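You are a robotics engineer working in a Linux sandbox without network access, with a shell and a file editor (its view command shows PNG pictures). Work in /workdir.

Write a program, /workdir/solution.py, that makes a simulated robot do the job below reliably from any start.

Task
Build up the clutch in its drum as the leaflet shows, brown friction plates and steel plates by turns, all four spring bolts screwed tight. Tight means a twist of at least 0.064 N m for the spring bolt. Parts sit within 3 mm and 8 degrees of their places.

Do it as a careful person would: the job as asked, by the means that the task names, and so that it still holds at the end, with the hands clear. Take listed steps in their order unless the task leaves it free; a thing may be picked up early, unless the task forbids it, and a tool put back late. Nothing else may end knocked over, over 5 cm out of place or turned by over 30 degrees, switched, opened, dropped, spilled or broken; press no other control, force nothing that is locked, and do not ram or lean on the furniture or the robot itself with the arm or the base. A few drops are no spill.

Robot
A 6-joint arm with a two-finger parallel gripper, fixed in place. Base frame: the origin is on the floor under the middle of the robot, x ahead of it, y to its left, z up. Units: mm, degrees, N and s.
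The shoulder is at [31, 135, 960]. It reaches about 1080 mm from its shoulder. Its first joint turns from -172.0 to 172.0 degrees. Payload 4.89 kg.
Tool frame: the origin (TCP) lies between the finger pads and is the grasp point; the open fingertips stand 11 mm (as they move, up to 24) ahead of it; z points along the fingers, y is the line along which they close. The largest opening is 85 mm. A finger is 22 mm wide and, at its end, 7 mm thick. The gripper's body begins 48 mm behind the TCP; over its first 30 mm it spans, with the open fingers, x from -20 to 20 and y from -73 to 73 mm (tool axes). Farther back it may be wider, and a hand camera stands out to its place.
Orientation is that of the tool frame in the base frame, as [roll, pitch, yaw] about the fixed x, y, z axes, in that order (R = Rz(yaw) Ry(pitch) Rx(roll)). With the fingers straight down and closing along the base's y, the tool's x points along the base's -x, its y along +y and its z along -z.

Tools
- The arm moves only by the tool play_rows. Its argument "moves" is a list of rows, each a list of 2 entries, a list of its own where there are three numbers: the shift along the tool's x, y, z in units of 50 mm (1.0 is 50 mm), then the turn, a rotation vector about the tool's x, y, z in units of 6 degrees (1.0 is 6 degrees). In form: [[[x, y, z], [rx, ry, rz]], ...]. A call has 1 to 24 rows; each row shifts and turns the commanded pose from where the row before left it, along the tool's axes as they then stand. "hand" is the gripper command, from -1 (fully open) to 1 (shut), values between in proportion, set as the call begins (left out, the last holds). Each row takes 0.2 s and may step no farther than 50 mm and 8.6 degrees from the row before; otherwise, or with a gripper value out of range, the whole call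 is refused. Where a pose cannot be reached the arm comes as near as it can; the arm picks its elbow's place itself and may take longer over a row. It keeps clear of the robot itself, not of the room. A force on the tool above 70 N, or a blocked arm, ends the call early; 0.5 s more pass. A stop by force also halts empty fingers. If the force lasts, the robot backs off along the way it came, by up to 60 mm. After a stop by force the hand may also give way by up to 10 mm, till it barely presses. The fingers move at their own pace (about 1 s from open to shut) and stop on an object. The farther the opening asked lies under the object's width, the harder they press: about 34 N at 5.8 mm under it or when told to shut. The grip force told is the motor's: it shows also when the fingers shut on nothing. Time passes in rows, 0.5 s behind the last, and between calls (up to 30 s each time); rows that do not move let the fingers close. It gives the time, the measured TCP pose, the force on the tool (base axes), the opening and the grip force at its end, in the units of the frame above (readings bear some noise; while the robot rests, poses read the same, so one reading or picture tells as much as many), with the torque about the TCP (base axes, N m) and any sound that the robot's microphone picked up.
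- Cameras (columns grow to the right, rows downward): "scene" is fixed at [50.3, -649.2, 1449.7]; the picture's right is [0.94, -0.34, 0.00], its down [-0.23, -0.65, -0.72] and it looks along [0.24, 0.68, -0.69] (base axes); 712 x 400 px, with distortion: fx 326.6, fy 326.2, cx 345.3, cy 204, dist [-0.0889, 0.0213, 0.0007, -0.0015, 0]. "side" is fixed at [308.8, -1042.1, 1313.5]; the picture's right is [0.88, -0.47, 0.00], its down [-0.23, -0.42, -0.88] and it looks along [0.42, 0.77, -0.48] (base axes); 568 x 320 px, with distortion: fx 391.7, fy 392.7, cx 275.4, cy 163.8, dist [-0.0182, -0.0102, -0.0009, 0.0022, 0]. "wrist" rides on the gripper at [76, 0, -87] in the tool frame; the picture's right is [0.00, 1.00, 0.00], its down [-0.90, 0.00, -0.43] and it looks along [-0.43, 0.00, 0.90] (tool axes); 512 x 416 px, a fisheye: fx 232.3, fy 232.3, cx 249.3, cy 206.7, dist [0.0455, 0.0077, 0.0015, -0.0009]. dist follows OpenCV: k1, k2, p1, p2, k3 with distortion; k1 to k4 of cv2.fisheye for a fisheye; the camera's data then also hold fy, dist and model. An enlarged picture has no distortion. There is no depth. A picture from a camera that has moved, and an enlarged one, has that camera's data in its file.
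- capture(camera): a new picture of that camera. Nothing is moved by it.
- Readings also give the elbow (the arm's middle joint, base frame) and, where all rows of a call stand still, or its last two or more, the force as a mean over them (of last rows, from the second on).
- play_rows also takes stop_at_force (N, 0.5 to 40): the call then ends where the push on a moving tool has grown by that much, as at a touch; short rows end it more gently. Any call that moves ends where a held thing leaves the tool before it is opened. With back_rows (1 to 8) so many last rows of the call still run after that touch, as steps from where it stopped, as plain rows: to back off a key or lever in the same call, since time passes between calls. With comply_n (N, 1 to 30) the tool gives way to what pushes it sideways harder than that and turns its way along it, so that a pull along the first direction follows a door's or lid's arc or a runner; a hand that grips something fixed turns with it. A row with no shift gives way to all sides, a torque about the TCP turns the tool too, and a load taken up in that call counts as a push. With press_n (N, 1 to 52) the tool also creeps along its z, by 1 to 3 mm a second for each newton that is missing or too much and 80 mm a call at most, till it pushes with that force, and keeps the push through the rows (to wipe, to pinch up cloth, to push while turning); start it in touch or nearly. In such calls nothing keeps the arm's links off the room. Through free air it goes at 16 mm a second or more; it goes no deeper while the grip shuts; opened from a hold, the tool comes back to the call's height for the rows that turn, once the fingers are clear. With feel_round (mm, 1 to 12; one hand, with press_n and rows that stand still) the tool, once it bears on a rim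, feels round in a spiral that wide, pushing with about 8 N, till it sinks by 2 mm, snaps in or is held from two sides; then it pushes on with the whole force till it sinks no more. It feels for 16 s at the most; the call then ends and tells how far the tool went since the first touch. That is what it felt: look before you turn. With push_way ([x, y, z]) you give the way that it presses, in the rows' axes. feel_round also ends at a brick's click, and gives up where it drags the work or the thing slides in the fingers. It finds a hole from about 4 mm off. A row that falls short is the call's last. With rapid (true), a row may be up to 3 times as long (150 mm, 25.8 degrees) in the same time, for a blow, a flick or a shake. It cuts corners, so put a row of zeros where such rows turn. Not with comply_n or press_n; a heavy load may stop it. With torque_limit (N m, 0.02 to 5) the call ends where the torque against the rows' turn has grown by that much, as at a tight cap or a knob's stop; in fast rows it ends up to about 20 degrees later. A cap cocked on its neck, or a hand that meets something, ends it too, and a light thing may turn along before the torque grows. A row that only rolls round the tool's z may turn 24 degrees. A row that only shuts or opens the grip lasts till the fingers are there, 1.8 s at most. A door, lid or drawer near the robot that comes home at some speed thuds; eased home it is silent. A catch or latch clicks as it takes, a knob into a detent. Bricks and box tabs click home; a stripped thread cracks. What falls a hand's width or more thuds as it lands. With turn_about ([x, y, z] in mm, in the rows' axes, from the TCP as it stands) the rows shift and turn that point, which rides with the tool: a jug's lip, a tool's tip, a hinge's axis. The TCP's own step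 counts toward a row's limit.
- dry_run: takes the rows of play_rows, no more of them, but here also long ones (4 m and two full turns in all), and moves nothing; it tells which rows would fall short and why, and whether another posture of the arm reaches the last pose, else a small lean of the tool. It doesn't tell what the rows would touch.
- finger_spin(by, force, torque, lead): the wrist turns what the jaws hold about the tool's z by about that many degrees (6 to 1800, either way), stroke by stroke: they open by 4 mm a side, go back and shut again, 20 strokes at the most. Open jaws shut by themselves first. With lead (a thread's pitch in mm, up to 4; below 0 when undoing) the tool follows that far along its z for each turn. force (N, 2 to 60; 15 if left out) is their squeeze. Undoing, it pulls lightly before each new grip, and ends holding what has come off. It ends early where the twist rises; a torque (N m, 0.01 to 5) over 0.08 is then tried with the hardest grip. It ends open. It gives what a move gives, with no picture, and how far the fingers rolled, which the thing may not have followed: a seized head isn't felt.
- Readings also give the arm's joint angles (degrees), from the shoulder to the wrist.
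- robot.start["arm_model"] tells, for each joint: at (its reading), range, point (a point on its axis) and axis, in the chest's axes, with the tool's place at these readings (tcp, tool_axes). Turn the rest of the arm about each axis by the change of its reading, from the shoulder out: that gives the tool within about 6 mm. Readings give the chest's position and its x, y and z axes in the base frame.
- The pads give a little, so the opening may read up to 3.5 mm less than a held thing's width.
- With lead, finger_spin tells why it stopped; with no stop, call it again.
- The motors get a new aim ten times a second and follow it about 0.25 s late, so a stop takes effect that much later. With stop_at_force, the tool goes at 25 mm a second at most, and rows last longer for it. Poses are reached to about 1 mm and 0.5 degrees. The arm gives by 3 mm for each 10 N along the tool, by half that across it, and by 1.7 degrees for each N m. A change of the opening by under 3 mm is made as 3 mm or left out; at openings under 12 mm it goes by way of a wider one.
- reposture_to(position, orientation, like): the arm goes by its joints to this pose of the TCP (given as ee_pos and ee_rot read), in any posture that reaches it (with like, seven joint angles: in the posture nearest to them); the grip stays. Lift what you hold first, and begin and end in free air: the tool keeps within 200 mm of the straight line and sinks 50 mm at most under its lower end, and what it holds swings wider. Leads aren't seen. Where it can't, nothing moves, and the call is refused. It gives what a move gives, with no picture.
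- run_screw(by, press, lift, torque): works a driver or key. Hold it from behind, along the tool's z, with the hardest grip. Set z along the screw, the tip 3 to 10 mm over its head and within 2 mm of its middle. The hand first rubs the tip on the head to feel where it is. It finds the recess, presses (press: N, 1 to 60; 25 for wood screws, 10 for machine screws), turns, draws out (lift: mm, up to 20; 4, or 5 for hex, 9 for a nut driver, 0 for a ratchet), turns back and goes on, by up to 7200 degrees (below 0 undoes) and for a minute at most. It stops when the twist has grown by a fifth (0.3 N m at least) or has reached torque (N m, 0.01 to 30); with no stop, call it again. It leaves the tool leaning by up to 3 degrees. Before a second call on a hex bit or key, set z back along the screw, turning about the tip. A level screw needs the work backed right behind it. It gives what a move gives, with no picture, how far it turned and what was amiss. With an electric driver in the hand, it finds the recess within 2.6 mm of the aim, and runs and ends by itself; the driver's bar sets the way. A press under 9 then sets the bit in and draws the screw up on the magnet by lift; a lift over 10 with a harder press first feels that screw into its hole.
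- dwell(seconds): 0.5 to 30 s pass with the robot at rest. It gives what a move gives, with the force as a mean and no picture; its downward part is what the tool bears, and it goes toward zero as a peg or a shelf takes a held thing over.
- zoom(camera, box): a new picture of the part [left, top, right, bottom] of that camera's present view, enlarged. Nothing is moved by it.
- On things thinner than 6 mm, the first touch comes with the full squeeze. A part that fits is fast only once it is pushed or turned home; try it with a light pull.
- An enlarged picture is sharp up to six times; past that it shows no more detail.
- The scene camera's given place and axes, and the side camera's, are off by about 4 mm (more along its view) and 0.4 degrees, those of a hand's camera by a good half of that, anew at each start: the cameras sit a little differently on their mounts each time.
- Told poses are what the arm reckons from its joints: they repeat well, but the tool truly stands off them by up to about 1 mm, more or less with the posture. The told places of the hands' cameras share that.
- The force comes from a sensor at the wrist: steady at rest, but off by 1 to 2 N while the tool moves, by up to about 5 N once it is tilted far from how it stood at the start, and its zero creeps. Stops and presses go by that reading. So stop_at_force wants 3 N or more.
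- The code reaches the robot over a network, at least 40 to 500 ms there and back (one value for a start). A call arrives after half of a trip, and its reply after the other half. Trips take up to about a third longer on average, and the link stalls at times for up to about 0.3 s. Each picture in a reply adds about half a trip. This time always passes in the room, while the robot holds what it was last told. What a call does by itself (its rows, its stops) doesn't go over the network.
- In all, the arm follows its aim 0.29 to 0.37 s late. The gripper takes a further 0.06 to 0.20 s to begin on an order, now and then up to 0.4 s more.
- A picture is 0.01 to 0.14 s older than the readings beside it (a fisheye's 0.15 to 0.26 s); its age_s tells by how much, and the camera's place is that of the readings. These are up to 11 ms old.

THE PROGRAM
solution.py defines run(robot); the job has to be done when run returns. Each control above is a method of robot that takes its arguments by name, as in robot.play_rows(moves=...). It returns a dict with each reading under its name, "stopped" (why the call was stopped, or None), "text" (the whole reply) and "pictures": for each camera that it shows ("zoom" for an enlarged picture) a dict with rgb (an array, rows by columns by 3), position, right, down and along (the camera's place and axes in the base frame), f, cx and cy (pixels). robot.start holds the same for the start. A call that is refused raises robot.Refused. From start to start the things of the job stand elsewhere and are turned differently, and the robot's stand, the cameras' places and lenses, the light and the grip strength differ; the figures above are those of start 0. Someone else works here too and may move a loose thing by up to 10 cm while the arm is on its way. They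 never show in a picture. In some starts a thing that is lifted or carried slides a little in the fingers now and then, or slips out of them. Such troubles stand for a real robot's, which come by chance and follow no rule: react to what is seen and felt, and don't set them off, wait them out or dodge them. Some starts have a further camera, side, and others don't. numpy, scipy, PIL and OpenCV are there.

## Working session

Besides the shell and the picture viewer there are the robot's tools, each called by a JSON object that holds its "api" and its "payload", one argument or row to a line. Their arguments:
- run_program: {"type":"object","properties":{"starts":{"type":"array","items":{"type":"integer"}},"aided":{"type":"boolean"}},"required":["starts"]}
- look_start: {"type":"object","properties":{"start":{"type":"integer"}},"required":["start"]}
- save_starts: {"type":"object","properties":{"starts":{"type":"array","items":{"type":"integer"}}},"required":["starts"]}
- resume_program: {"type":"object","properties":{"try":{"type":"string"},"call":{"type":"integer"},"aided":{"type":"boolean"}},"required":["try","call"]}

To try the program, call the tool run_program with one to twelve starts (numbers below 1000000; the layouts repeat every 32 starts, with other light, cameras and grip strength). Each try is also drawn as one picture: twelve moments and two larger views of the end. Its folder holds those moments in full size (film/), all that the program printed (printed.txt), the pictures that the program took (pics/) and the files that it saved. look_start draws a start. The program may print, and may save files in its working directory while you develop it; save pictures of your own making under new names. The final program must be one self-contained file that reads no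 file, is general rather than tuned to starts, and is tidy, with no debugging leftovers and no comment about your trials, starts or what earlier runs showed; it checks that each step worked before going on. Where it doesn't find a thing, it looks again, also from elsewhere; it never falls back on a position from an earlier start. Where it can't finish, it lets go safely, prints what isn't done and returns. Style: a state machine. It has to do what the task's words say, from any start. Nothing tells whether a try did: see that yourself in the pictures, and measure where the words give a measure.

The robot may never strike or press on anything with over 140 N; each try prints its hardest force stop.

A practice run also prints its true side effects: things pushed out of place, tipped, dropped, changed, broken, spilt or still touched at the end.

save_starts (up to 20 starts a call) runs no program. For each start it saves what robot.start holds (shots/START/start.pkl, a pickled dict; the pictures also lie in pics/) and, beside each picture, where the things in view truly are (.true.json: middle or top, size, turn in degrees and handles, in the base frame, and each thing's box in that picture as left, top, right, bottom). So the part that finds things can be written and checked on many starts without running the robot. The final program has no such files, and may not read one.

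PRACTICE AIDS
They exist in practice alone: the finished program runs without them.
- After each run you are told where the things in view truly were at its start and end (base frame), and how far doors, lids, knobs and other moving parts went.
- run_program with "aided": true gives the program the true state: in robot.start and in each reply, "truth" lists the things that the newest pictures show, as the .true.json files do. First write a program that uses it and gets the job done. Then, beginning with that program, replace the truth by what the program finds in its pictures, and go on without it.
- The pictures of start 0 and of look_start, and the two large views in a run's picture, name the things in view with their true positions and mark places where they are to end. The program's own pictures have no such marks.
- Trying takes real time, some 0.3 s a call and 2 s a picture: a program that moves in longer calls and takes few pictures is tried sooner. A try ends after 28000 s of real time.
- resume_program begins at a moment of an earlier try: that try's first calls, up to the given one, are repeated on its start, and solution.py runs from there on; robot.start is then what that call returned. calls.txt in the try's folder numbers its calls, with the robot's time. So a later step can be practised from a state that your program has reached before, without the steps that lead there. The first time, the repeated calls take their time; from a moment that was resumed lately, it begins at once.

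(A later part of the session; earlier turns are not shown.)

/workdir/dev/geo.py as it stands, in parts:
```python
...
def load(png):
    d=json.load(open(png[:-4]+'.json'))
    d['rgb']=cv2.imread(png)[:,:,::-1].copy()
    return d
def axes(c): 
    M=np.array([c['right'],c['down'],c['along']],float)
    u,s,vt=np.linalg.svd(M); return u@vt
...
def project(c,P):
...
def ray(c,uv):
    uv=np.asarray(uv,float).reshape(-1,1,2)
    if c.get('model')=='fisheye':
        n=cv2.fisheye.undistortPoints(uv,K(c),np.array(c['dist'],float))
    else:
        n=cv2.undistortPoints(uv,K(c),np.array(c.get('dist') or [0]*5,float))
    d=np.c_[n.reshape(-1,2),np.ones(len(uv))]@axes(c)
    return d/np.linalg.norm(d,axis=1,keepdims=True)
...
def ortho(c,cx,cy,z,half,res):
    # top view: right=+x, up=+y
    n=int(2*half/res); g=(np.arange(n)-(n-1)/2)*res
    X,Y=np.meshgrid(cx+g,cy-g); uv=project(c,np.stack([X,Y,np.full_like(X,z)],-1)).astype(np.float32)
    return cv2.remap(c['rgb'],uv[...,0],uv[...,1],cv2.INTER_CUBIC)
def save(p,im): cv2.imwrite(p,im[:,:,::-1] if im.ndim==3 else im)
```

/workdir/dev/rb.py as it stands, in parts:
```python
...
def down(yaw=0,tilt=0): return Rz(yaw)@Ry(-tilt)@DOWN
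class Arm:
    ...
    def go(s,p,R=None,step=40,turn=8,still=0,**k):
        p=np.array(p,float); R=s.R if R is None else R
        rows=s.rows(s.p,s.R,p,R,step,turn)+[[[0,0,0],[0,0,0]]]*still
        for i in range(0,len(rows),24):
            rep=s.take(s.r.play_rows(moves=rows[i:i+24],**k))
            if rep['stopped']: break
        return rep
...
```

View /workdir/pics/leaf.png

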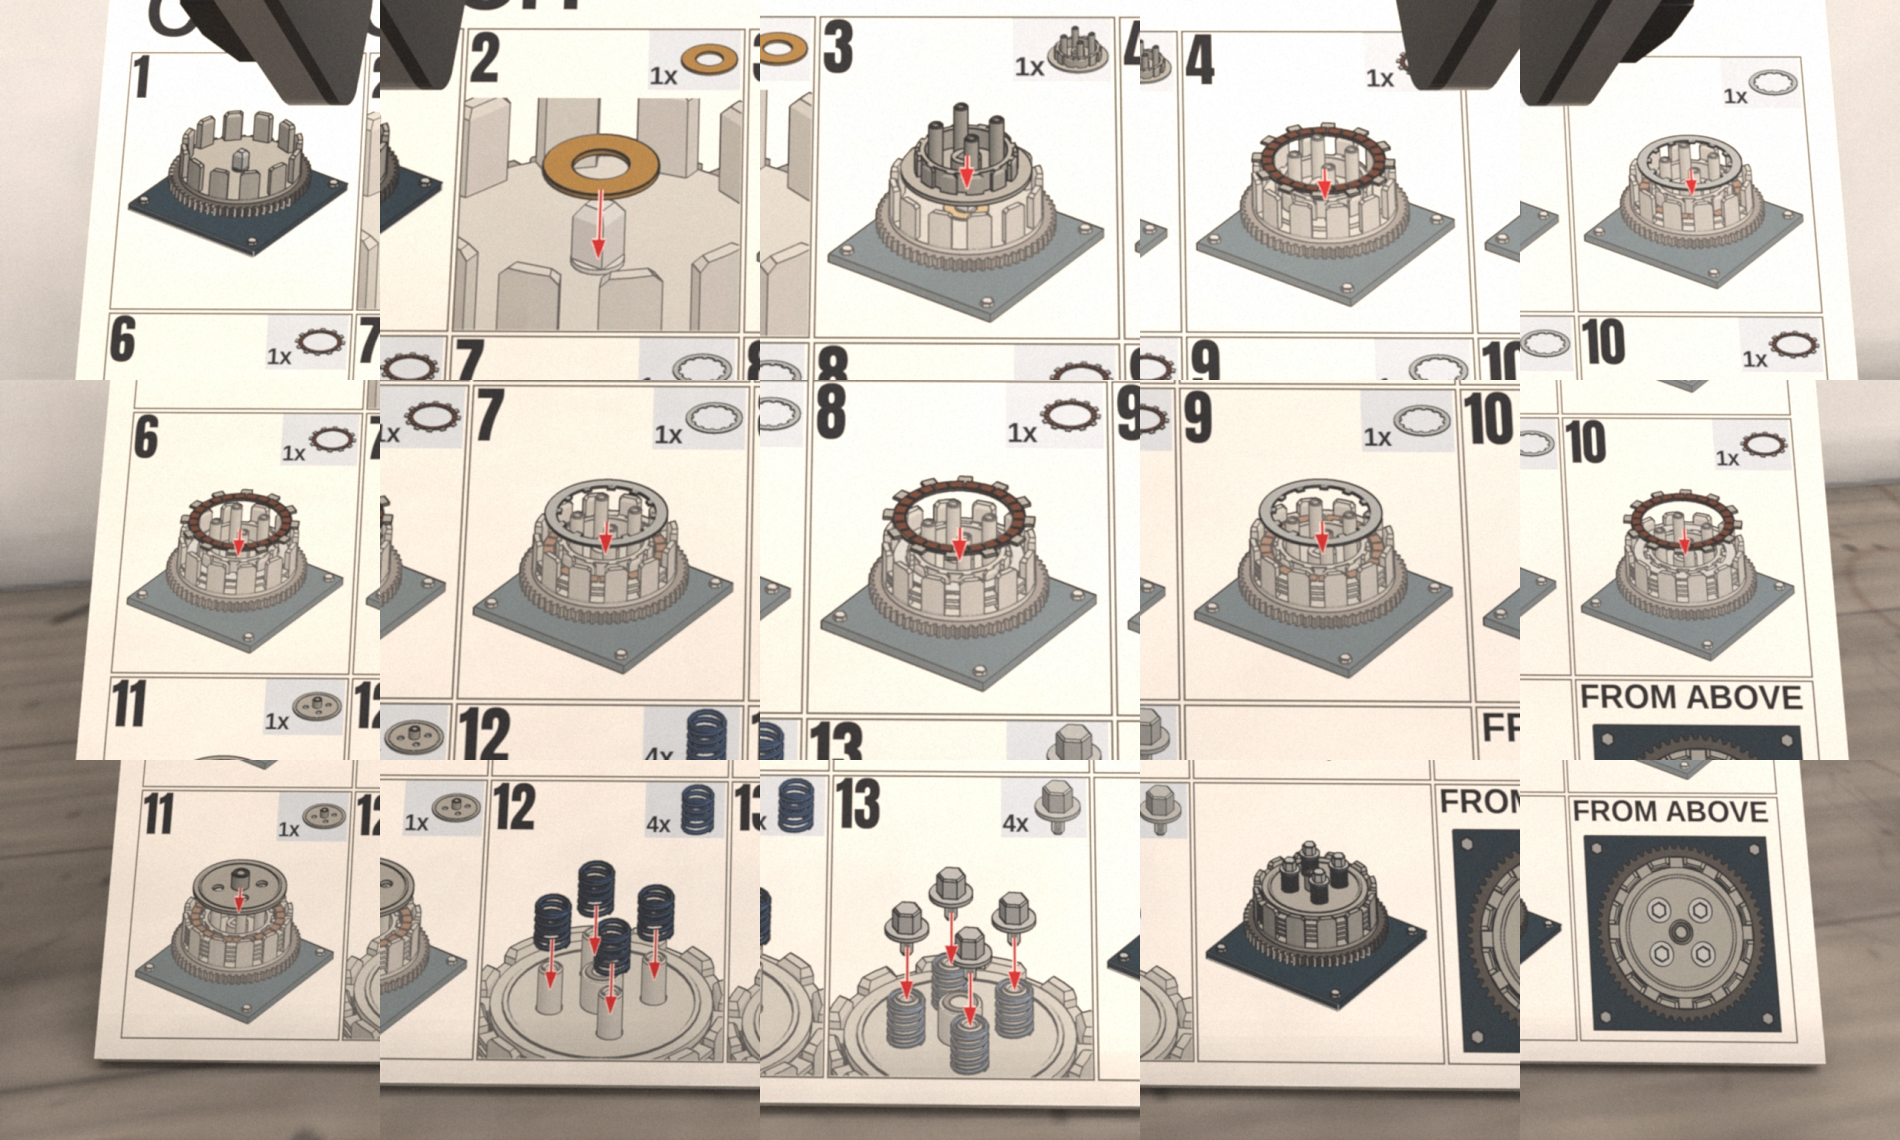

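View /workdir/pics/parts.png

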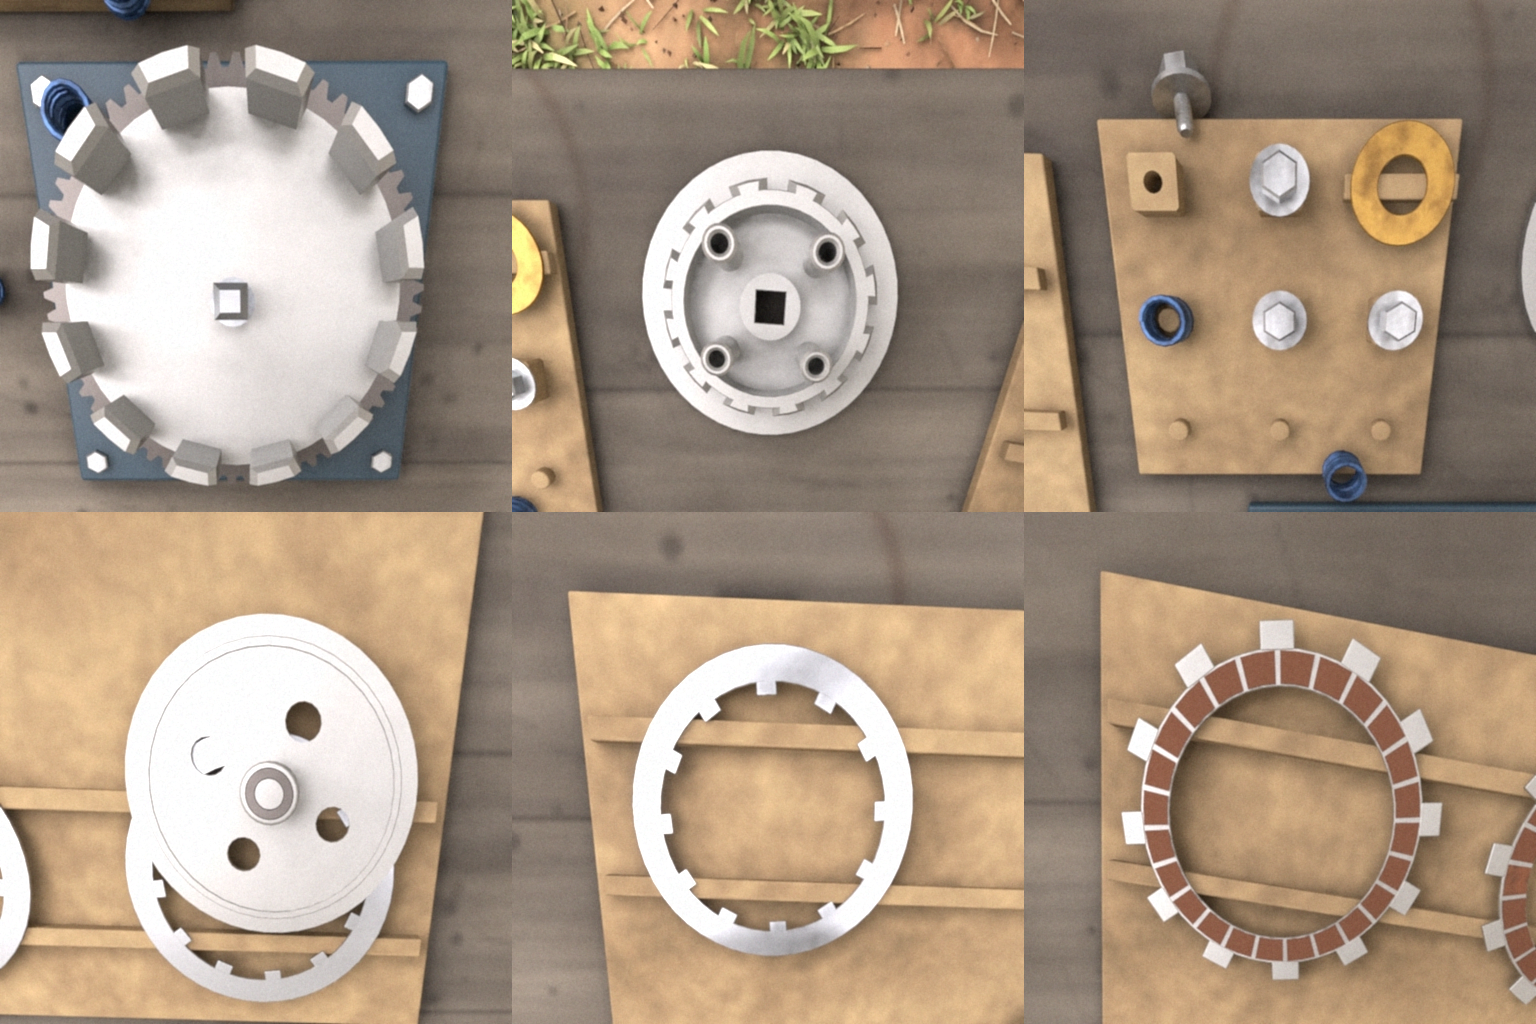

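View /workdir/pics/parts2.png

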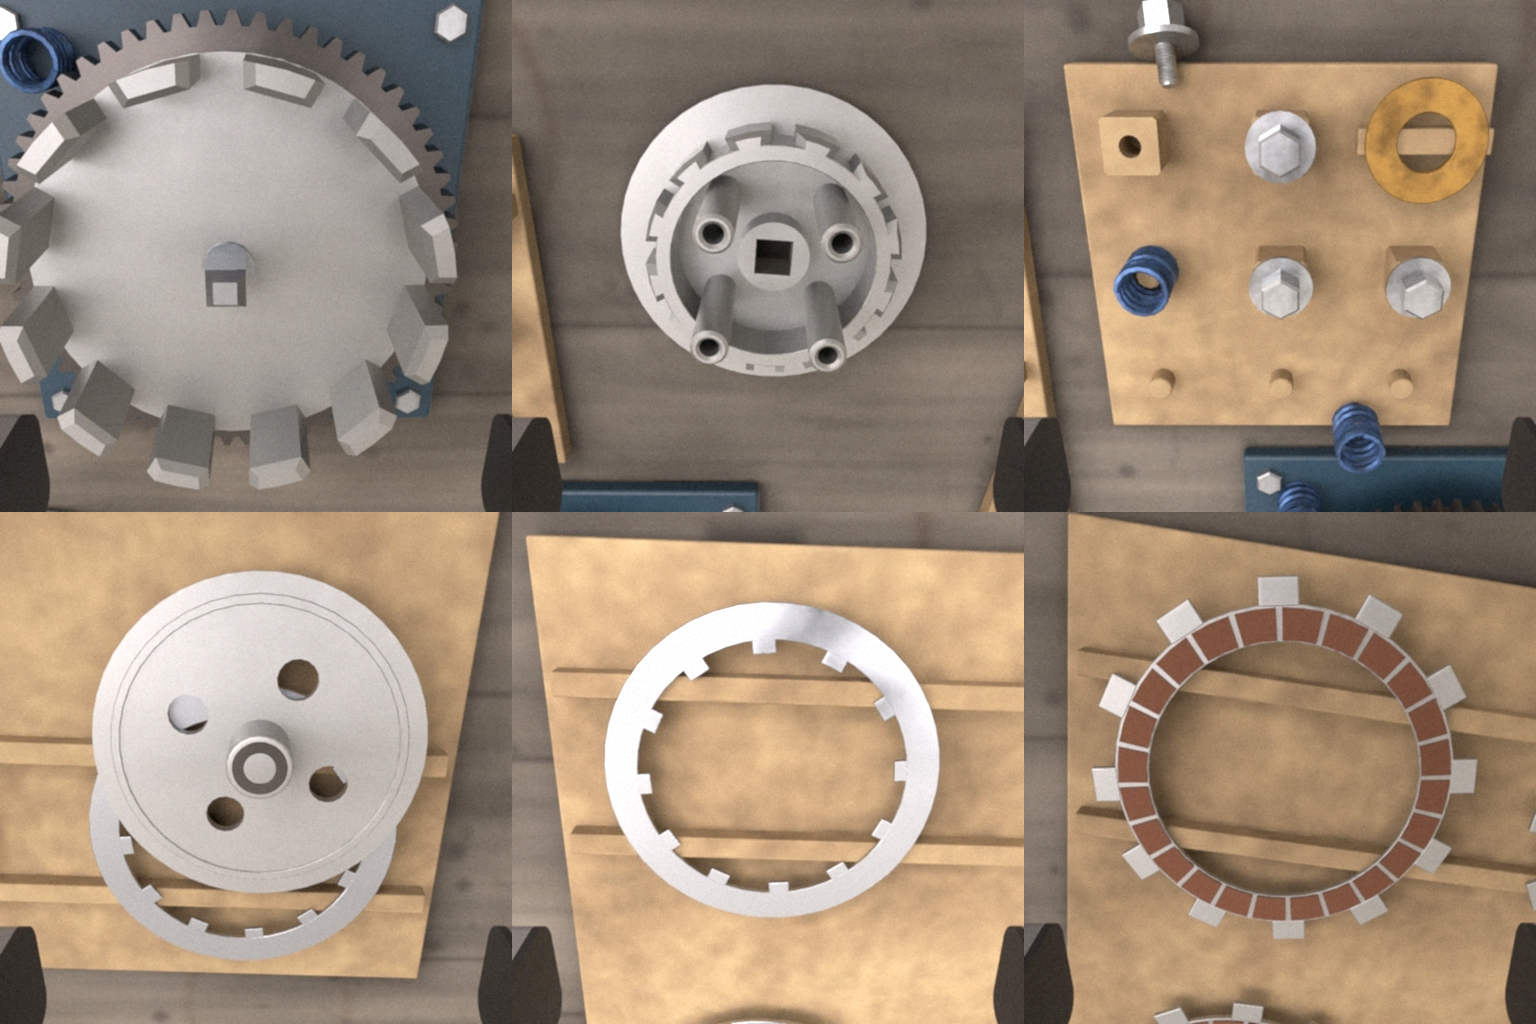

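```bash
cd /workdir && python3 - <<'EOF'
import pickle, json, glob, numpy as np
for i in range(16):
    s=pickle.load(open(f'/workdir/shots/{i}/start.pkl','rb'))
    m=s['arm_model']; ch=np.array(s['chest position'])
    P=np.array(m['point']); ax=P[0]+ch
    th=json.load(open(f'shots/{i}/pics/000_scene.true.json'))['things']
    d=sorted([(round(np.hypot(t['centre'][0]-ax[0],t['centre'][1]-ax[1])),t['name'][:5]) for t in th])
    a=np.array(m['axis'][1])
    pl=lambda v: np.linalg.norm(v-a*(v@a))
    print(i,ch,P[0],round(pl(P[3]-P[1]),1),round(pl(P[4]-P[3]),1),round(pl(P[6]-P[5]),1),round((P[6]-P[0])@a,1),d[:2],d[-4:], s['pictures']['wrist']['f'], s['pictures']['wrist']['rgb'].shape, s['pictures']['scene']['position'])
EOF
cat > solution.py <<'EOF'
import sys; sys.path.insert(0,'/workdir/dev')
from rb import *
import geo, pickle, time
def run(robot):
    a=Arm(robot)
    out={}
    w=robot.start['pictures']['wrist']
    Rc=geo.axes(w)@a.R; pc=a.R.T@(np.array(w['position'])-a.p); print(Rc,pc)
    def zoomat(name,P,half):
        c=dict(w); M=Rc@a.R.T; c.update(right=M[0],down=M[1],along=M[2],position=a.p+a.R@pc)
        u,v=geo.project(c,P)
        t=time.time()
        r=robot.zoom(camera='wrist',box=[int(u-half),int(v-half),int(u+half),int(v+half)])
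        z=r['pictures']['zoom']; z['tool']=(a.p,a.R); z['reply']={k:v for k,v in r.items() if k!='pictures'}
        out[name]=z; print(name,round(z['f']),round(time.time()-t,2),a.p,a.last['stopped'])
    for name,P,half in [('drum',[822,-205,785],95),('hub',[626,-127,765],70),('kit',[650,-280,760],85),('press',[800,-446,765],75),('steel',[661,-597,758],70),('fric',[669,56,759],75)]:
        P=np.array(P,float)
        for yaw in (-90,0,90):
            t=time.time()
            a.go(P+[0,0,110],down(yaw),still=3); print('move',time.time()-t)
            zoomat(f'{name}_{yaw}',P,half)
        if name in('drum','hub','kit'):
            R=down(0,35); a.go(P+[0,0,130],R); a.go(P+[-30,0,90],R,still=3); zoomat(f'{name}_t',P,half)
            a.go(P+[0,0,130],R)
    pickle.dump(out,open('out.pkl','wb'))
    print(out['drum_0']['reply'])
EOF
```

```text
0 [-2.000e-01  0.000e+00  9.602e+02] [60.  0.  0.] 425.0 392.0 141.4 133.9 [(580, 'clutc'), (599, 'bronz')] [(847, 'steel'), (857, 'press'), (890, 'steel'), (970, 'steel')] 232.3 (416, 512, 3) [  50.3 -649.2 1449.7]
1 [-1.0e-01 -3.0e-01  9.6e+02] [60.  0.  0.] 425.0 392.0 141.4 134.0 [(561, 'clutc'), (598, 'bronz')] [(803, 'press'), (888, 'steel'), (919, 'steel'), (1005, 'steel')] 232.3 (416, 512, 3) [ 220.7 -499.4 1289.7]
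2 [0.000e+00 1.000e-01 9.601e+02] [60.  0.  0.] 425.0 392.0 141.5 134.0 [(552, 'bronz'), (593, 'clutc')] [(813, 'brown'), (831, 'steel'), (857, 'brown'), (907, 'steel')] 232.3 (416, 512, 3) [ 400.5 -649.2 1289.7]
3 [-2.0e-01 -0.0e+00  9.6e+02] [60.  0.  0.] 425.0 392.0 141.4 134.0 [(603, 'bronz'), (621, 'blue ')] [(858, 'steel'), (859, 'brown'), (913, 'brown'), (937, 'steel')] 232.3 (416, 512, 3) [ 220.5 -649.1 1289.8]
4 [-1.000e-01  1.000e-01  9.602e+02] [60.  0.  0.] 425.0 392.0 141.4 134.0 [(545, 'bronz'), (568, 'blue ')] [(770, 'steel'), (835, 'brown'), (860, 'brown'), (950, 'brown')] 232.3 (416, 512, 3) [ 400.  -500.  1452.8]
5 [-2.000e-01 -1.000e-01  9.601e+02] [60.  0.  0.] 425.0 392.0 141.5 134.0 [(676, 'bronz'), (696, 'brown')] [(892, 'brown'), (900, 'steel'), (1022, 'steel'), (1053, 'steel')] 232.3 (416, 512, 3) [ 401.  -649.7 1289.8]
6 [-1.0e-01 -0.0e+00  9.6e+02] [60.  0.  0.] 425.0 392.0 141.4 134.0 [(553, 'bronz'), (557, 'clutc')] [(842, 'steel'), (850, 'press'), (865, 'steel'), (956, 'steel')] 232.3 (416, 512, 3) [ 400.6 -649.4 1289. ]
7 [-1.0e-01  0.0e+00  9.6e+02] [60.  0.  0.] 425.0 392.0 141.4 134.1 [(600, 'bronz'), (640, 'clutc')] [(840, 'brown'), (909, 'steel'), (923, 'brown'), (958, 'steel')] 232.3 (416, 512, 3) [  50.9 -649.9 1449.2]
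8 [1.0e-01 0.0e+00 9.6e+02] [60.  0.  0.] 425.0 392.1 141.4 134.1 [(643, 'clutc'), (645, 'bronz')] [(899, 'brown'), (901, 'steel'), (995, 'steel'), (1045, 'steel')] 232.3 (416, 512, 3) [  50.9 -649.4 1449.9]
9 [-1.0e-01  1.0e-01  9.6e+02] [60.  0.  0.] 425.0 392.0 141.4 134.2 [(513, 'bronz'), (546, 'blue ')] [(773, 'steel'), (815, 'brown'), (864, 'brown'), (941, 'brown')] 232.3 (416, 512, 3) [ 221.1 -649.7 1290. ]
10 [ 1.0e-01 -0.0e+00  9.6e+02] [60.  0.  0.] 425.0 392.0 141.3 134.0 [(676, 'bronz'), (692, 'clutc')] [(880, 'brown'), (889, 'steel'), (951, 'steel'), (1021, 'steel')] 232.3 (416, 512, 3) [  50.8 -499.3 1449.8]
11 [-1.000e-01 -2.000e-01  9.601e+02] [60.  0.  0.] 425.0 392.0 141.4 134.2 [(674, 'clutc'), (676, 'bronz')] [(918, 'steel'), (964, 'press'), (1003, 'steel'), (1059, 'steel')] 232.3 (416, 512, 3) [ 400.1 -649.3 1289. ]
12 [ 0.0e+00 -1.0e-01  9.6e+02] [60.  0.  0.] 425.0 392.0 141.4 134.1 [(612, 'clutc'), (619, 'brown')] [(861, 'press'), (896, 'steel'), (939, 'steel'), (1020, 'steel')] 232.3 (416, 512, 3) [ 400.2 -649.4 1293. ]
13 [-1.000e-01 -1.000e-01  9.599e+02] [60.  0.  0.] 425.0 392.0 141.4 134.0 [(664, 'bronz'), (670, 'clutc')] [(918, 'press'), (922, 'blue '), (924, 'steel'), (1012, 'steel')] 232.3 (416, 512, 3) [  51.1 -500.2 1290. ]
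14 [2.000e-01 0.000e+00 9.599e+02] [60.  0.  0.] 425.0 391.9 141.5 133.9 [(556, 'clutc'), (561, 'brown')] [(844, 'press'), (859, 'steel'), (884, 'steel'), (975, 'steel')] 232.3 (416, 512, 3) [ 400.8 -649.9 1449.6]
15 [ -0.    0.  960.1] [60.  0.  0.] 425.0 392.0 141.4 134.0 [(590, 'bronz'), (615, 'clutc')] [(873, 'blue '), (876, 'steel'), (913, 'steel'), (997, 'steel')] 232.3 (416, 512, 3) [ 400.3 -499.4 1289.5]
```

{"api": "run_program", "payload": {
  "starts": [0]
}}

```text
start 0: the program ran to its end; ended at 97 s after 50 calls; force stops 0; side effects: none; picture: runs/005_start0/film.png
truly, at the start (base frame, mm): bronze thrust washer middle [610.0, -236.0, 758.0], turned -90.0 degrees; clutch hub middle [626.0, -127.0, 765.0], turned -94.0 degrees; brown friction plate middle [692.0, 204.0, 759.0], turned -98.0 degrees; steel plate middle [826.0, -452.0, 758.0], turned -85.0 degrees; brown friction plate middle [669.0, 56.0, 759.0], turned -88.0 degrees; steel plate middle [821.0, -602.0, 758.0], turned -71.0 degrees; brown friction plate middle [850.0, 180.0, 759.0], turned -78.0 degrees; steel plate middle [661.0, -597.0, 758.0], turned -57.0 degrees; brown friction plate middle [828.0, 32.0, 759.0], turned -68.0 degrees; pressure plate middle [792.0, -446.0, 769.0], turned 18.0 degrees; blue clutch spring middle [719.0, -252.0, 760.0], turned 173.0 degrees; blue clutch spring middle [759.0, -274.0, 759.0], turned 72.0 degrees; blue clutch spring middle [813.0, -329.0, 751.0], turned 178.0 degrees; blue clutch spring middle [655.0, -326.0, 760.0], turned -90.0 degrees; spring bolt middle [655.0, -236.0, 765.0], turned -90.0 degrees; spring bolt middle [655.0, -281.0, 765.0], turned -90.0 degrees
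truly, at the end (base frame, mm): bronze thrust washer middle [610.0, -236.0, 758.0], turned -90.0 degrees; clutch hub middle [626.0, -127.0, 765.0], turned -94.0 degrees; brown friction plate middle [692.0, 204.0, 759.0], turned -98.0 degrees; steel plate middle [826.0, -452.0, 758.0], turned -85.0 degrees; brown friction plate middle [669.0, 56.0, 759.0], turned -88.0 degrees; steel plate middle [821.0, -602.0, 758.0], turned -71.0 degrees; brown friction plate middle [850.0, 180.0, 759.0], turned -78.0 degrees; steel plate middle [661.0, -597.0, 758.0], turned -57.0 degrees; brown friction plate middle [828.0, 32.0, 759.0], turned -68.0 degrees; pressure plate middle [792.0, -446.0, 769.0], turned 18.0 degrees; blue clutch spring middle [719.0, -252.0, 760.0], turned 173.0 degrees; blue clutch spring middle [759.0, -274.0, 759.0], turned 72.0 degrees; blue clutch spring middle [813.0, -329.0, 751.0], turned 178.0 degrees; blue clutch spring middle [655.0, -326.0, 760.0], turned -90.0 degrees; spring bolt middle [655.0, -236.0, 765.0], turned -90.0 degrees; spring bolt middle [655.0, -281.0, 765.0], turned -90.0 degrees
[[ 7.14247698e-04  9.99999533e-01  6.50736590e-04]
 [-9.02687986e-01  9.24751765e-04 -4.30294719e-01]
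 [-4.30295120e-01 -2.80075089e-04  9.02688225e-01]] [ 75.5014558    0.76822634 -86.5       ]
move 1.7383270263671875
drum_-90 552 0.66 [ 822.2 -205.3  896. ] None
move 1.5149919986724854
drum_0 552 0.73 [ 822.3 -205.3  895.2] None
move 1.5575082302093506
drum_90 552 0.59 [ 822.6 -205.3  895. ] None
drum_t 533 0.64 [ 791.9 -205.6  875. ] None
move 1.4322419166564941
hub_-90 791 0.78 [ 626.8 -127.1  873.3] None
move 1.5311553478240967
hub_0 791 0.6 [ 625.8 -126.6  874.8] None
move 1.6432790756225586
hub_90 792 0.73 [ 626.  -126.7  874.8] None
hub_t 770 0.83 [ 596.7 -126.9  854.9] None
move 1.5593760013580322
kit_-90 632 0.69 [ 649.5 -280.3  869.9] None
move 1.4804348945617676
kit_0 633 0.55 [ 649.8 -280.3  869.6] None
move 1.4682261943817139
kit_90 633 0.71 [ 649.9 -280.5  869.6] None
kit_t 612 0.71 [ 620.2 -279.9  850. ] None
move 1.4038546085357666
press_-90 731 0.82 [ 800.5 -445.   876. ] None
move 1.4343328475952148
press_0 732 0.56 [ 799.7 -446.8  874.3] None
move 1.4694747924804688
press_90 732 0.7 [ 800.5 -446.1  875.6] None
move 1.3188390731811523
steel_-90 496 0.58 [ 767.9 -479.9  874.2] None
move 1.8045070171356201
steel_0 791 0.68 [ 660.7 -596.6  867.1] None
move 1.4826478958129883
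steel_90 791 0.61 [ 661.1 -596.8  868.6] None
move 2.6723203659057617
fric_-90 731 0.55 [667.6  55.9 867.5] None
move 1.4025545120239258
fric_0 732 0.74 [669.3  55.7 867.9] None
move 1.6231896877288818
fric_90 732 0.61 [669.3  55.9 868.8] None
{'stopped': None, 'text': '2.38 times; it has an f, cx and cy of its own', '2.38 times; it has an f, cx and cy of its own': ''}
```

```bash
cd /workdir; cat runs/005_start0/printed.txt | head -70
```

```text
[[ 7.14247698e-04  9.99999533e-01  6.50736590e-04]
 [-9.02687986e-01  9.24751765e-04 -4.30294719e-01]
 [-4.30295120e-01 -2.80075089e-04  9.02688225e-01]] [ 75.5014558    0.76822634 -86.5       ]
move 1.7383270263671875
drum_-90 552 0.66 [ 822.2 -205.3  896. ] None
move 1.5149919986724854
drum_0 552 0.73 [ 822.3 -205.3  895.2] None
move 1.5575082302093506
drum_90 552 0.59 [ 822.6 -205.3  895. ] None
drum_t 533 0.64 [ 791.9 -205.6  875. ] None
move 1.4322419166564941
hub_-90 791 0.78 [ 626.8 -127.1  873.3] None
move 1.5311553478240967
hub_0 791 0.6 [ 625.8 -126.6  874.8] None
move 1.6432790756225586
hub_90 792 0.73 [ 626.  -126.7  874.8] None
hub_t 770 0.83 [ 596.7 -126.9  854.9] None
move 1.5593760013580322
kit_-90 632 0.69 [ 649.5 -280.3  869.9] None
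move 1.4804348945617676
kit_0 633 0.55 [ 649.8 -280.3  869.6] None
move 1.4682261943817139
kit_90 633 0.71 [ 649.9 -280.5  869.6] None
kit_t 612 0.71 [ 620.2 -279.9  850. ] None
move 1.4038546085357666
press_-90 731 0.82 [ 800.5 -445.   876. ] None
move 1.4343328475952148
press_0 732 0.56 [ 799.7 -446.8  874.3] None
move 1.4694747924804688
press_90 732 0.7 [ 800.5 -446.1  875.6] None
move 1.3188390731811523
steel_-90 496 0.58 [ 767.9 -479.9  874.2] None
move 1.8045070171356201
steel_0 791 0.68 [ 660.7 -596.6  867.1] None
move 1.4826478958129883
steel_90 791 0.61 [ 661.1 -596.8  868.6] None
move 2.6723203659057617
fric_-90 731 0.55 [667.6  55.9 867.5] None
move 1.4025545120239258
fric_0 732 0.74 [669.3  55.7 867.9] None
move 1.6231896877288818
fric_90 732 0.61 [669.3  55.9 868.8] None
{'stopped': None, 'text': '2.38 times; it has an f, cx and cy of its own', '2.38 times; it has an f, cx and cy of its own': ''}
```

```bash
cd /workdir/dev && python3 - <<'EOF'
from geo import *
import pickle
o=pickle.load(open('../runs/005_start0/out.pkl','rb'))
save('../pics/a.png',np.hstack([o[k]['rgb'] for k in ['drum_t','hub_t','kit_t']]))
# SfM calibration of the camera on its mount from feature matches (development only)
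from scipy.optimize import least_squares
sift=cv2.SIFT_create(contrastThreshold=0.01)
F={k:sift.detectAndCompute(cv2.cvtColor(v['rgb'],cv2.COLOR_RGB2GRAY),None) for k,v in o.items()}
M=[]
for g in ['drum','hub','kit','press','steel','fric']:
    ks=[k for k in o if k.startswith(g)]
    for i,a in enumerate(ks):
        for b in ks[i+1:]:
            m=cv2.BFMatcher().knnMatch(F[a][1],F[b][1],k=2)
            m=[x[0] for x in m if x[0].distance<0.75*x[1].distance]
            ua=np.array([F[a][0][x.queryIdx].pt for x in m]);ub=np.array([F[b][0][x.trainIdx].pt for x in m])
            if len(m)<3: continue
            da=ray(o[a],ua);db=ray(o[b],ub);n=np.cross(da,db);n/=np.linalg.norm(n,axis=1,keepdims=True)
            e=n@(np.array(o[a]['position'])-o[b]['position'])
            k=np.abs(e)<6
            print(a,b,len(m),k.sum(),np.round(np.median(e[k]),2) if k.any() else None)
EOF
```

```text
drum_-90 drum_0 58 7 0.79
drum_-90 drum_90 64 11 0.84
drum_-90 drum_t 31 4 -0.59
drum_0 drum_90 72 17 1.39
drum_0 drum_t 47 5 0.01
drum_90 drum_t 38 3 1.64
hub_-90 hub_0 76 5 0.87
hub_-90 hub_90 68 11 3.03
hub_-90 hub_t 32 5 -0.55
hub_0 hub_90 84 14 0.81
hub_0 hub_t 37 11 -1.1
hub_90 hub_t 29 3 -1.44
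kit_-90 kit_0 61 35 1.19
kit_-90 kit_90 49 22 0.64
kit_-90 kit_t 33 7 0.88
kit_0 kit_90 73 42 0.09
kit_0 kit_t 35 10 -0.03
kit_90 kit_t 33 1 0.47
press_-90 press_0 50 18 0.85
press_-90 press_90 44 28 0.88
press_0 press_90 54 25 0.7
steel_-90 steel_0 59 10 1.14
steel_-90 steel_90 42 11 0.66
steel_0 steel_90 61 32 0.43
fric_-90 fric_0 127 53 0.55
fric_-90 fric_90 83 27 0.98
fric_0 fric_90 89 31 0.7
```

View /workdir/pics/a.png

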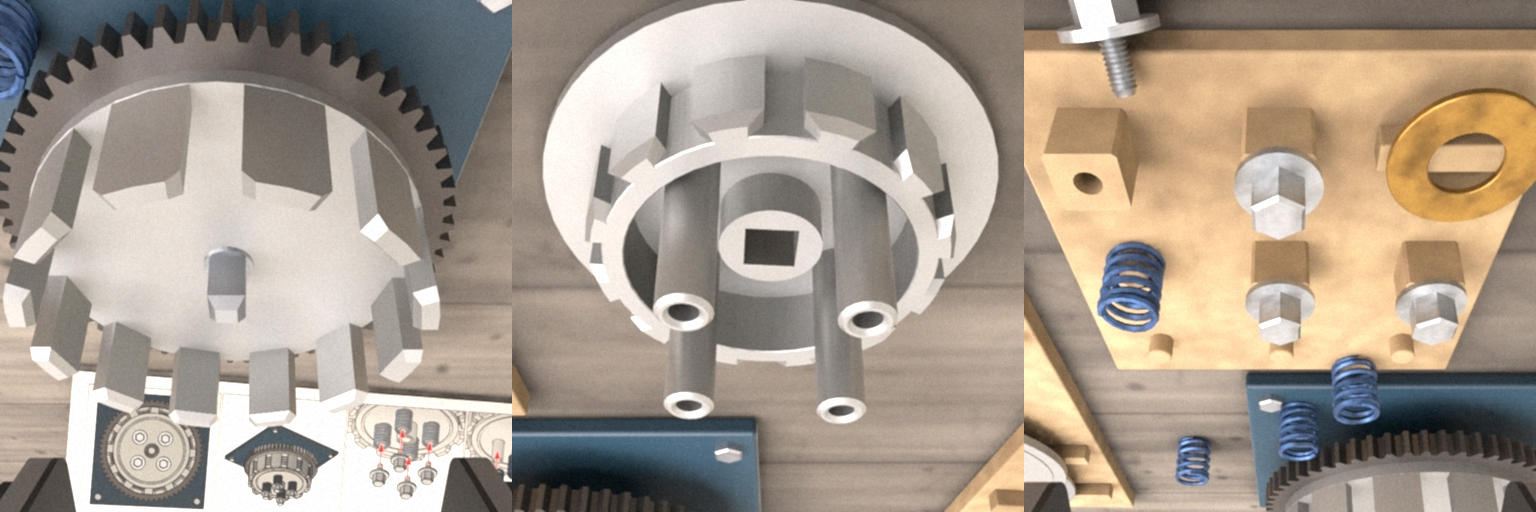

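```bash
cd /workdir/dev && cat > ef.py <<'EOF'
import numpy as np, cv2
from scipy.spatial.transform import Rotation as Rot
import geo
def rz(a):
    c,s=np.cos(np.radians(a)),np.sin(np.radians(a)); return np.array([[c,-s,0],[s,c,0],[0,0,1.]])
class V:
    def __init__(s,d):
        s.d=d; s.rgb=d['rgb']; s.img=cv2.GaussianBlur(d['rgb'].astype(np.float32),(0,0),0.8)
        s.R0=geo.axes(d); s.p0=np.array(d['position'],float); s.f=d['f']; s.c=np.array([d['cx'],d['cy']])
    def pose(s,m):
        return Rot.from_rotvec(m[:3],degrees=True).as_matrix()@s.R0, s.p0+s.R0.T@m[3:]
    def proj(s,P,m):
        R,p=s.pose(m); q=(P-p)@R.T
        return s.f*q[...,:2]/q[...,2:]+s.c
    def cam(s,m):
        R,p=s.pose(m); d=dict(s.d); d.update(right=R[0],down=R[1],along=R[2],position=p); return d
def arc(r,z,a0,a1,n,c=(0,0)):
    a=np.radians(a0+(a1-a0)*(np.arange(n)+.5)/n)
    return np.c_[c[0]+r*np.cos(a),c[1]+r*np.sin(a),np.full(n,z),-np.sin(a),np.cos(a),np.zeros(n)]
def seg(a,b,n,m=0.15):
    a=np.array(a,float);b=np.array(b,float);t=np.linspace(m,1-m,n)[:,None] if n>1 else np.array([[.5]])
    return np.c_[a+(b-a)*t,np.tile((b-a)/np.linalg.norm(b-a),(n,1))]
def around(E,n,a0=0):
    E=np.vstack(E); return np.vstack([np.c_[E[:,:3]@rz(a0+360*i/n).T,E[:,3:]@rz(a0+360*i/n).T] for i in range(n)])
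def place(E,p,R): return np.c_[E[:,:3]@R.T+p,E[:,3:]@R.T]
def search(v,E,m,L):
    u=v.proj(E[:,:3],m); t=v.proj(E[:,:3]+0.1*E[:,3:],m)-u; t/=np.linalg.norm(t,axis=1,keepdims=True); n=np.c_[t[:,1],-t[:,0]]
    o=np.arange(-L-1,L+1.01,.5)
    pr=0
    for k in(-1.5,0,1.5):
        g=(u[:,None]+n[:,None]*o[None,:,None]+k*t[:,None]).astype(np.float32)
        pr=pr+cv2.remap(v.img,g[...,0],g[...,1],cv2.INTER_LINEAR,borderMode=cv2.BORDER_REPLICATE)/3
    G=np.linalg.norm(pr[:,2:]-pr[:,:-2],axis=2); o=o[1:-1]
    pk=(G[:,1:-1]>=G[:,:-2])&(G[:,1:-1]>=G[:,2:])
    S=np.sqrt(G[:,1:-1])*pk*np.exp(-.5*(o[1:-1]/L)**2*2)*(G[:,1:-1]>4)
    i=S.argmax(1)+1; r=np.arange(len(u)); a,b,c=G[r,i-1],G[r,i],G[r,i+1]
    d=o[i]+.25*(a-c)/np.minimum(a-2*b+c,-1e-6)
    h,w=v.img.shape[:2]
    ok=(S.max(1)>0)&(u[:,0]>4)&(u[:,1]>4)&(u[:,0]<w-4)&(u[:,1]<h-4)
    return u+n*d[:,None],n,ok
def fit(build,x,views,sig=None,Ls=(10,6,4,3,2,2),verbose=True):
    """build(x)->(mount,[edges per view])"""
    x=np.array(x,float);x0=x.copy(); sig=np.full(len(x),100.) if sig is None else np.array(sig,float)
    for L in Ls:
        m,Es=build(x); ms=[search(v,E,m,L) for v,E in zip(views,Es)]
        def res(x):
            m,Es=build(x)
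            return np.concatenate([((v.proj(E[:,:3],m)-u)*n).sum(1)[ok] for v,E,(u,n,ok) in zip(views,Es,ms)])
        r=res(x); J=np.stack([(res(x+1e-3*e)-r)/1e-3 for e in np.eye(len(x))],1); dx=np.zeros(len(x))
        for it in range(6):
            w=1/(1+((r+J@dx)/max(.4,L/5))**2)**2
            H=J.T@(J*w[:,None])+np.diag(1/sig**2)
            dx=-np.linalg.solve(H,J.T@(w*r)+(x-x0)/sig**2)
        x+=dx
    r=res(x)
    if verbose: print('n',len(r),'inl',np.mean(np.abs(r)<1).round(2),'med',np.median(np.abs(r)).round(2))
    return x
def draw(v,E,m,sc=2):
    im=cv2.resize(v.rgb,None,fx=sc,fy=sc,interpolation=cv2.INTER_CUBIC)
    for u in v.proj(E[:,:3],m):
        cv2.circle(im,tuple(np.round(((u+.5)*sc-.5)*16).astype(int).tolist()),16,(255,0,0),-1,cv2.LINE_AA,4)
    return im
EOF
cat > m1.py <<'EOF'
from ef import *
import pickle
np.set_printoptions(precision=2,suppress=True,linewidth=150)
o=pickle.load(open('../runs/005_start0/out.pkl','rb'))
def fric(ro,ri,rt,w):
    return around([arc(ro,0,8,22,4),arc(ri,0,0,30,6),seg((rt,-w/2,-1),(rt,w/2,-1),3),seg((ro+1,w/2,-1),(rt,w/2,-1),3),seg((ro+1,-w/2,-1),(rt,-w/2,-1),3)],12)
def steel(ro,ri,rt,w):
    return around([arc(ro,0,0,30,6),arc(ri,0,7,23,4),seg((rt,-w/2,0),(rt,w/2,0),3),seg((ri-.5,w/2,0),(rt,w/2,0),2,.3),seg((ri-.5,-w/2,0),(rt,-w/2,0),2,.3)],12)
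vf=[V(o['fric_%d'%y]) for y in(-90,0,90)]; vs=[V(o['steel_%d'%y]) for y in(0,90)]
def build(x):
    return x[:6],[place(fric(*x[10:14]),x[6:9],rz(x[9]))]*3+[place(steel(*x[18:22]),x[14:17],rz(x[17]))]*2
x=fit(build,[0]*6+[669,56,760.5,-88,55,45,63.5,11, 661,-597,759,-57,55,45,41,6.5],vf+vs,[.3]*3+[3]*3+[3,3,.1,5,.5,2,2,2]*2,Ls=(14,10,8,6,4,3,2,2))
print(x[:6],x[6:14],x[14:])
m,Es=build(x)
geo.save('../pics/a.png',np.hstack([draw(vf[0],Es[0],m),draw(vs[0],Es[3],m)]))
np.save('m0.npy',m)
EOF
python3 m1.py
```

```text
n 1092 inl 0.94 med 0.28
[ 0.17 -0.01  0.04 -0.33 -0.34 -0.99] [669.73  55.72 760.59 -88.39  54.92  45.04  63.66  11.8 ] [ 660.12 -596.77  758.91  -56.79   55.04   44.39   40.35    6.97]
```

View /workdir/pics/a.png

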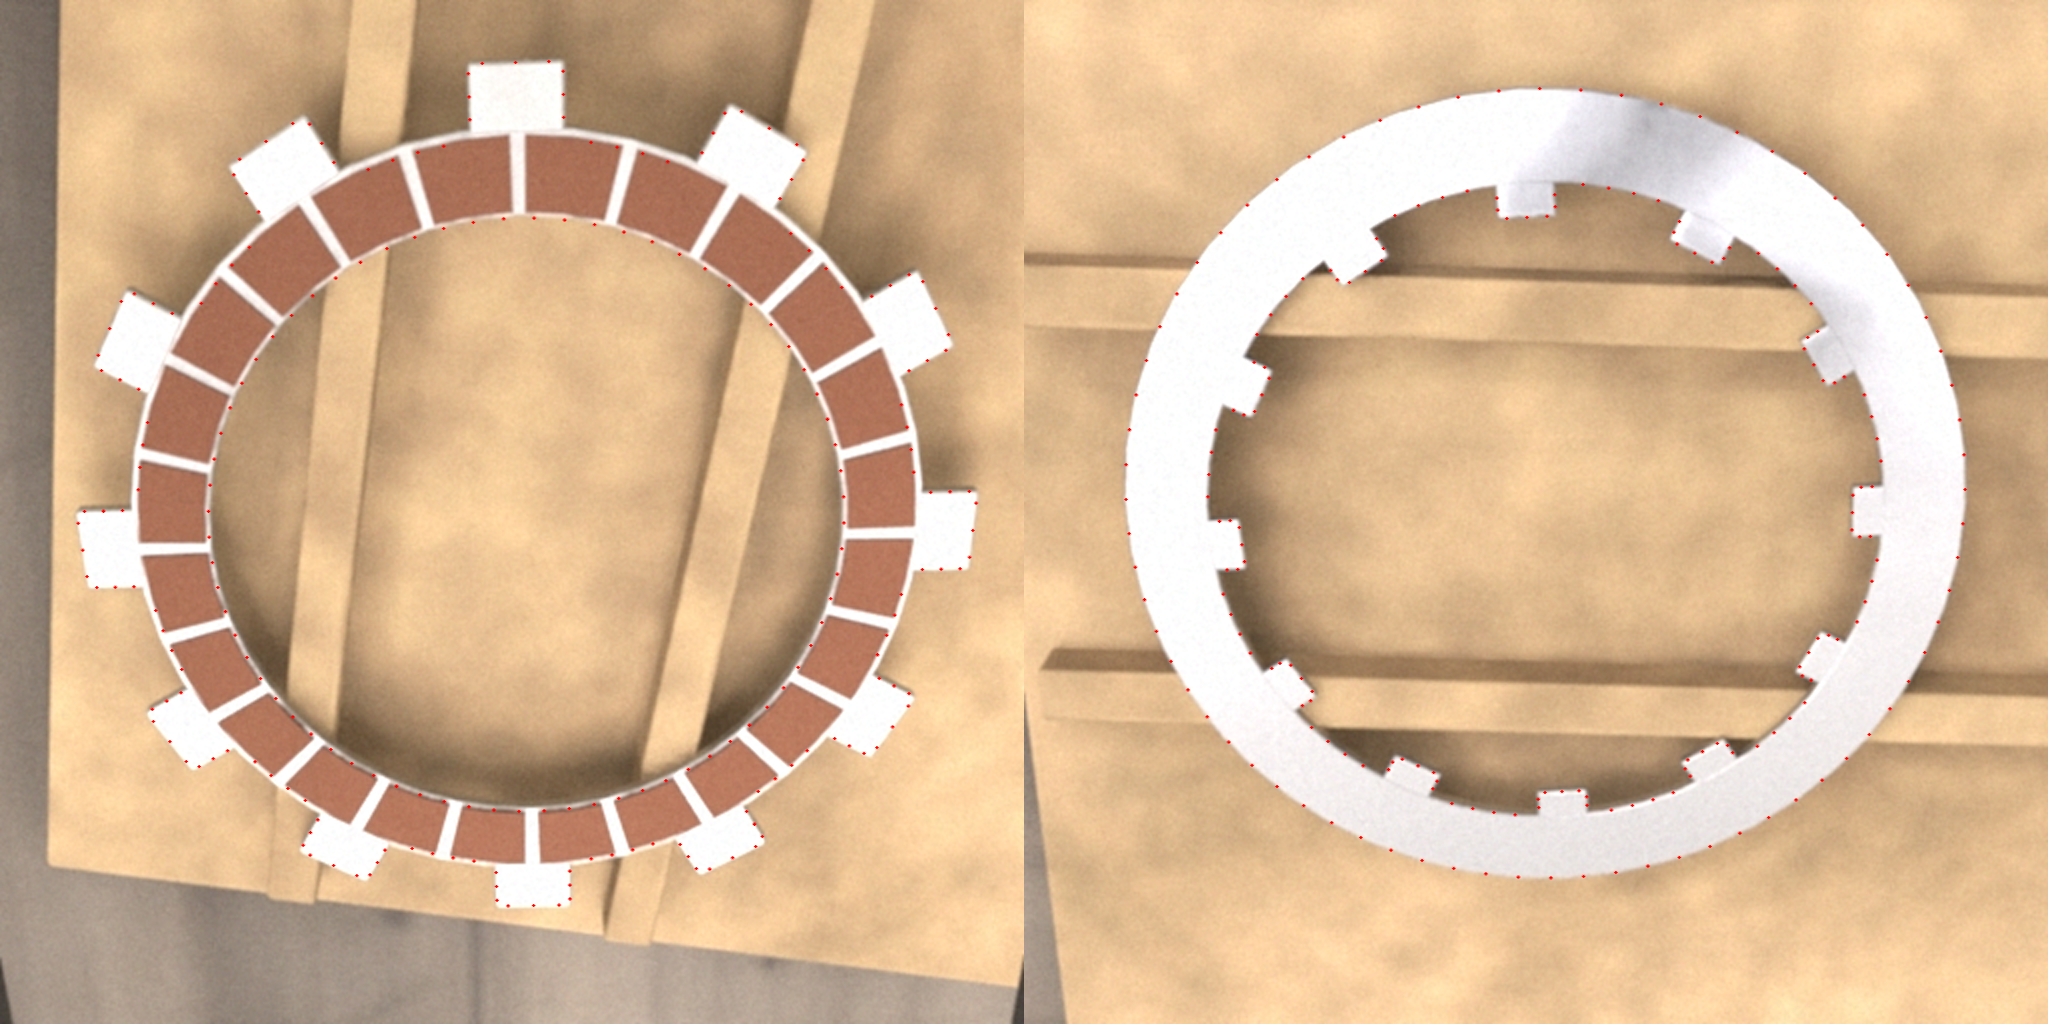

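```bash
cd /workdir/dev && cat > m2.py <<'EOF'
from ef import *
import pickle
from scipy.signal import find_peaks
o=pickle.load(open('../runs/005_start0/out.pkl','rb')); m=np.load('m0.npy')
def cams(g): return [V(o[g+'_%d'%y]).cam(m) for y in(-90,0,90)]
def sweep(g,c,r0,r1,zs,res=.3):
    cs=cams(g); half=r1+1; out=[]
    n=int(2*half/res); gg=(np.arange(n)-(n-1)/2)*res; R=np.hypot(*np.meshgrid(gg,gg)); M=(R>r0)&(R<r1)
    for z in zs:
        G=[]
        for k in cs:
            im=cv2.GaussianBlur(geo.ortho(k,*c,z,half,res).astype(np.float32).mean(2),(0,0),1)
            G.append(np.sqrt(np.hypot(cv2.Sobel(im,-1,1,0),cv2.Sobel(im,-1,0,1))))
        out.append((G[0]*G[1]*G[2])[M].mean())
    out=np.array(out); p,pr=find_peaks(out,prominence=0.02*out.max())
    print(g,r0,r1,[(zs[i],round(float(q),1)) for i,q in zip(p,pr['prominences'])])
zs=np.arange(738,815,.5).tolist()
if __name__=='__main__':
  for r0,r1 in[(0,9),(54,66),(66,80)]: sweep('drum',(822,-205),r0,r1,zs)
  for r0,r1 in[(0,8),(10,15),(20,33),(33,46),(50,58)]: sweep('hub',(626,-127),r0,r1,zs)
  for r0,r1 in[(0,13),(18,35),(45,58)]: sweep('press',(792,-446),r0,r1,zs)
  for r0,r1 in[(0,8),(9,12)]: sweep('kit',(655,-281),r0,r1,zs)
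  sweep('kit',(610,-326),0,12,zs);sweep('kit',(700,-281),0,6,zs)
EOF
python3 m2.py
```

```text
drum 0 9 [(781.0, 17.5), (798.0, 11.1), (802.0, 101.9)]
drum 54 66 [(780.5, 12.3), (813.5, 35.6)]
drum 66 80 [(781.0, 12.3), (813.0, 20.9)]
hub 0 8 [(756.0, 1248.6), (771.0, 53.9)]
hub 10 15 [(755.5, 59.7), (763.0, 19.0), (779.0, 77.4), (802.0, 64.5)]
hub 20 33 [(790.0, 340.9)]
hub 33 46 [(762.5, 214.7)]
hub 50 58 [(744.0, 376.8), (803.0, 13.3)]
press 0 13 [(764.0, 27.7), (773.5, 36.1), (780.5, 382.6), (786.5, 22.1), (800.0, 16.1)]
press 18 35 [(763.0, 216.9)]
press 45 58 [(746.5, 5.5), (763.5, 179.5), (778.5, 24.6)]
kit 0 8 [(752.0, 64.9), (764.5, 10.4), (776.5, 76.0)]
kit 9 12 [(749.0, 20.5), (767.0, 277.2)]
kit 0 12 [(741.5, 17.0), (750.0, 29.8), (765.5, 274.2), (778.0, 12.2), (787.0, 10.4), (795.5, 29.2)]
kit 0 6 [(749.0, 95.6), (756.0, 11.3), (775.0, 5.9), (801.0, 23.8), (811.5, 33.3)]
```

```bash
cd /workdir/dev && cat > m3.py <<'EOF'
from m2 import *
def grid(im,half,res):
    im=im.copy();n=im.shape[0]
    for t in range(-int(half//10)*10,int(half)+1,10):
        p=int(round((n-1)/2+t/res))
        for s in range(-int(half//10)*10,int(half)+1,10):
            q=int(round((n-1)/2+s/res)); cv2.drawMarker(im,(p,q),(255,0,0),cv2.MARKER_CROSS,5,1)
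    return im
def avg(g,c,z,half,res): return grid(np.mean([geo.ortho(k,*c,z,half,res) for k in cams(g)],0).astype(np.uint8),half,res)
geo.save('../pics/a.png',np.hstack([avg('drum',(822,-205),813.5,80,.25),avg('hub',(626,-127),762.5,56,.175)]))
EOF
python3 m3.py
```

```text
(no output)
```

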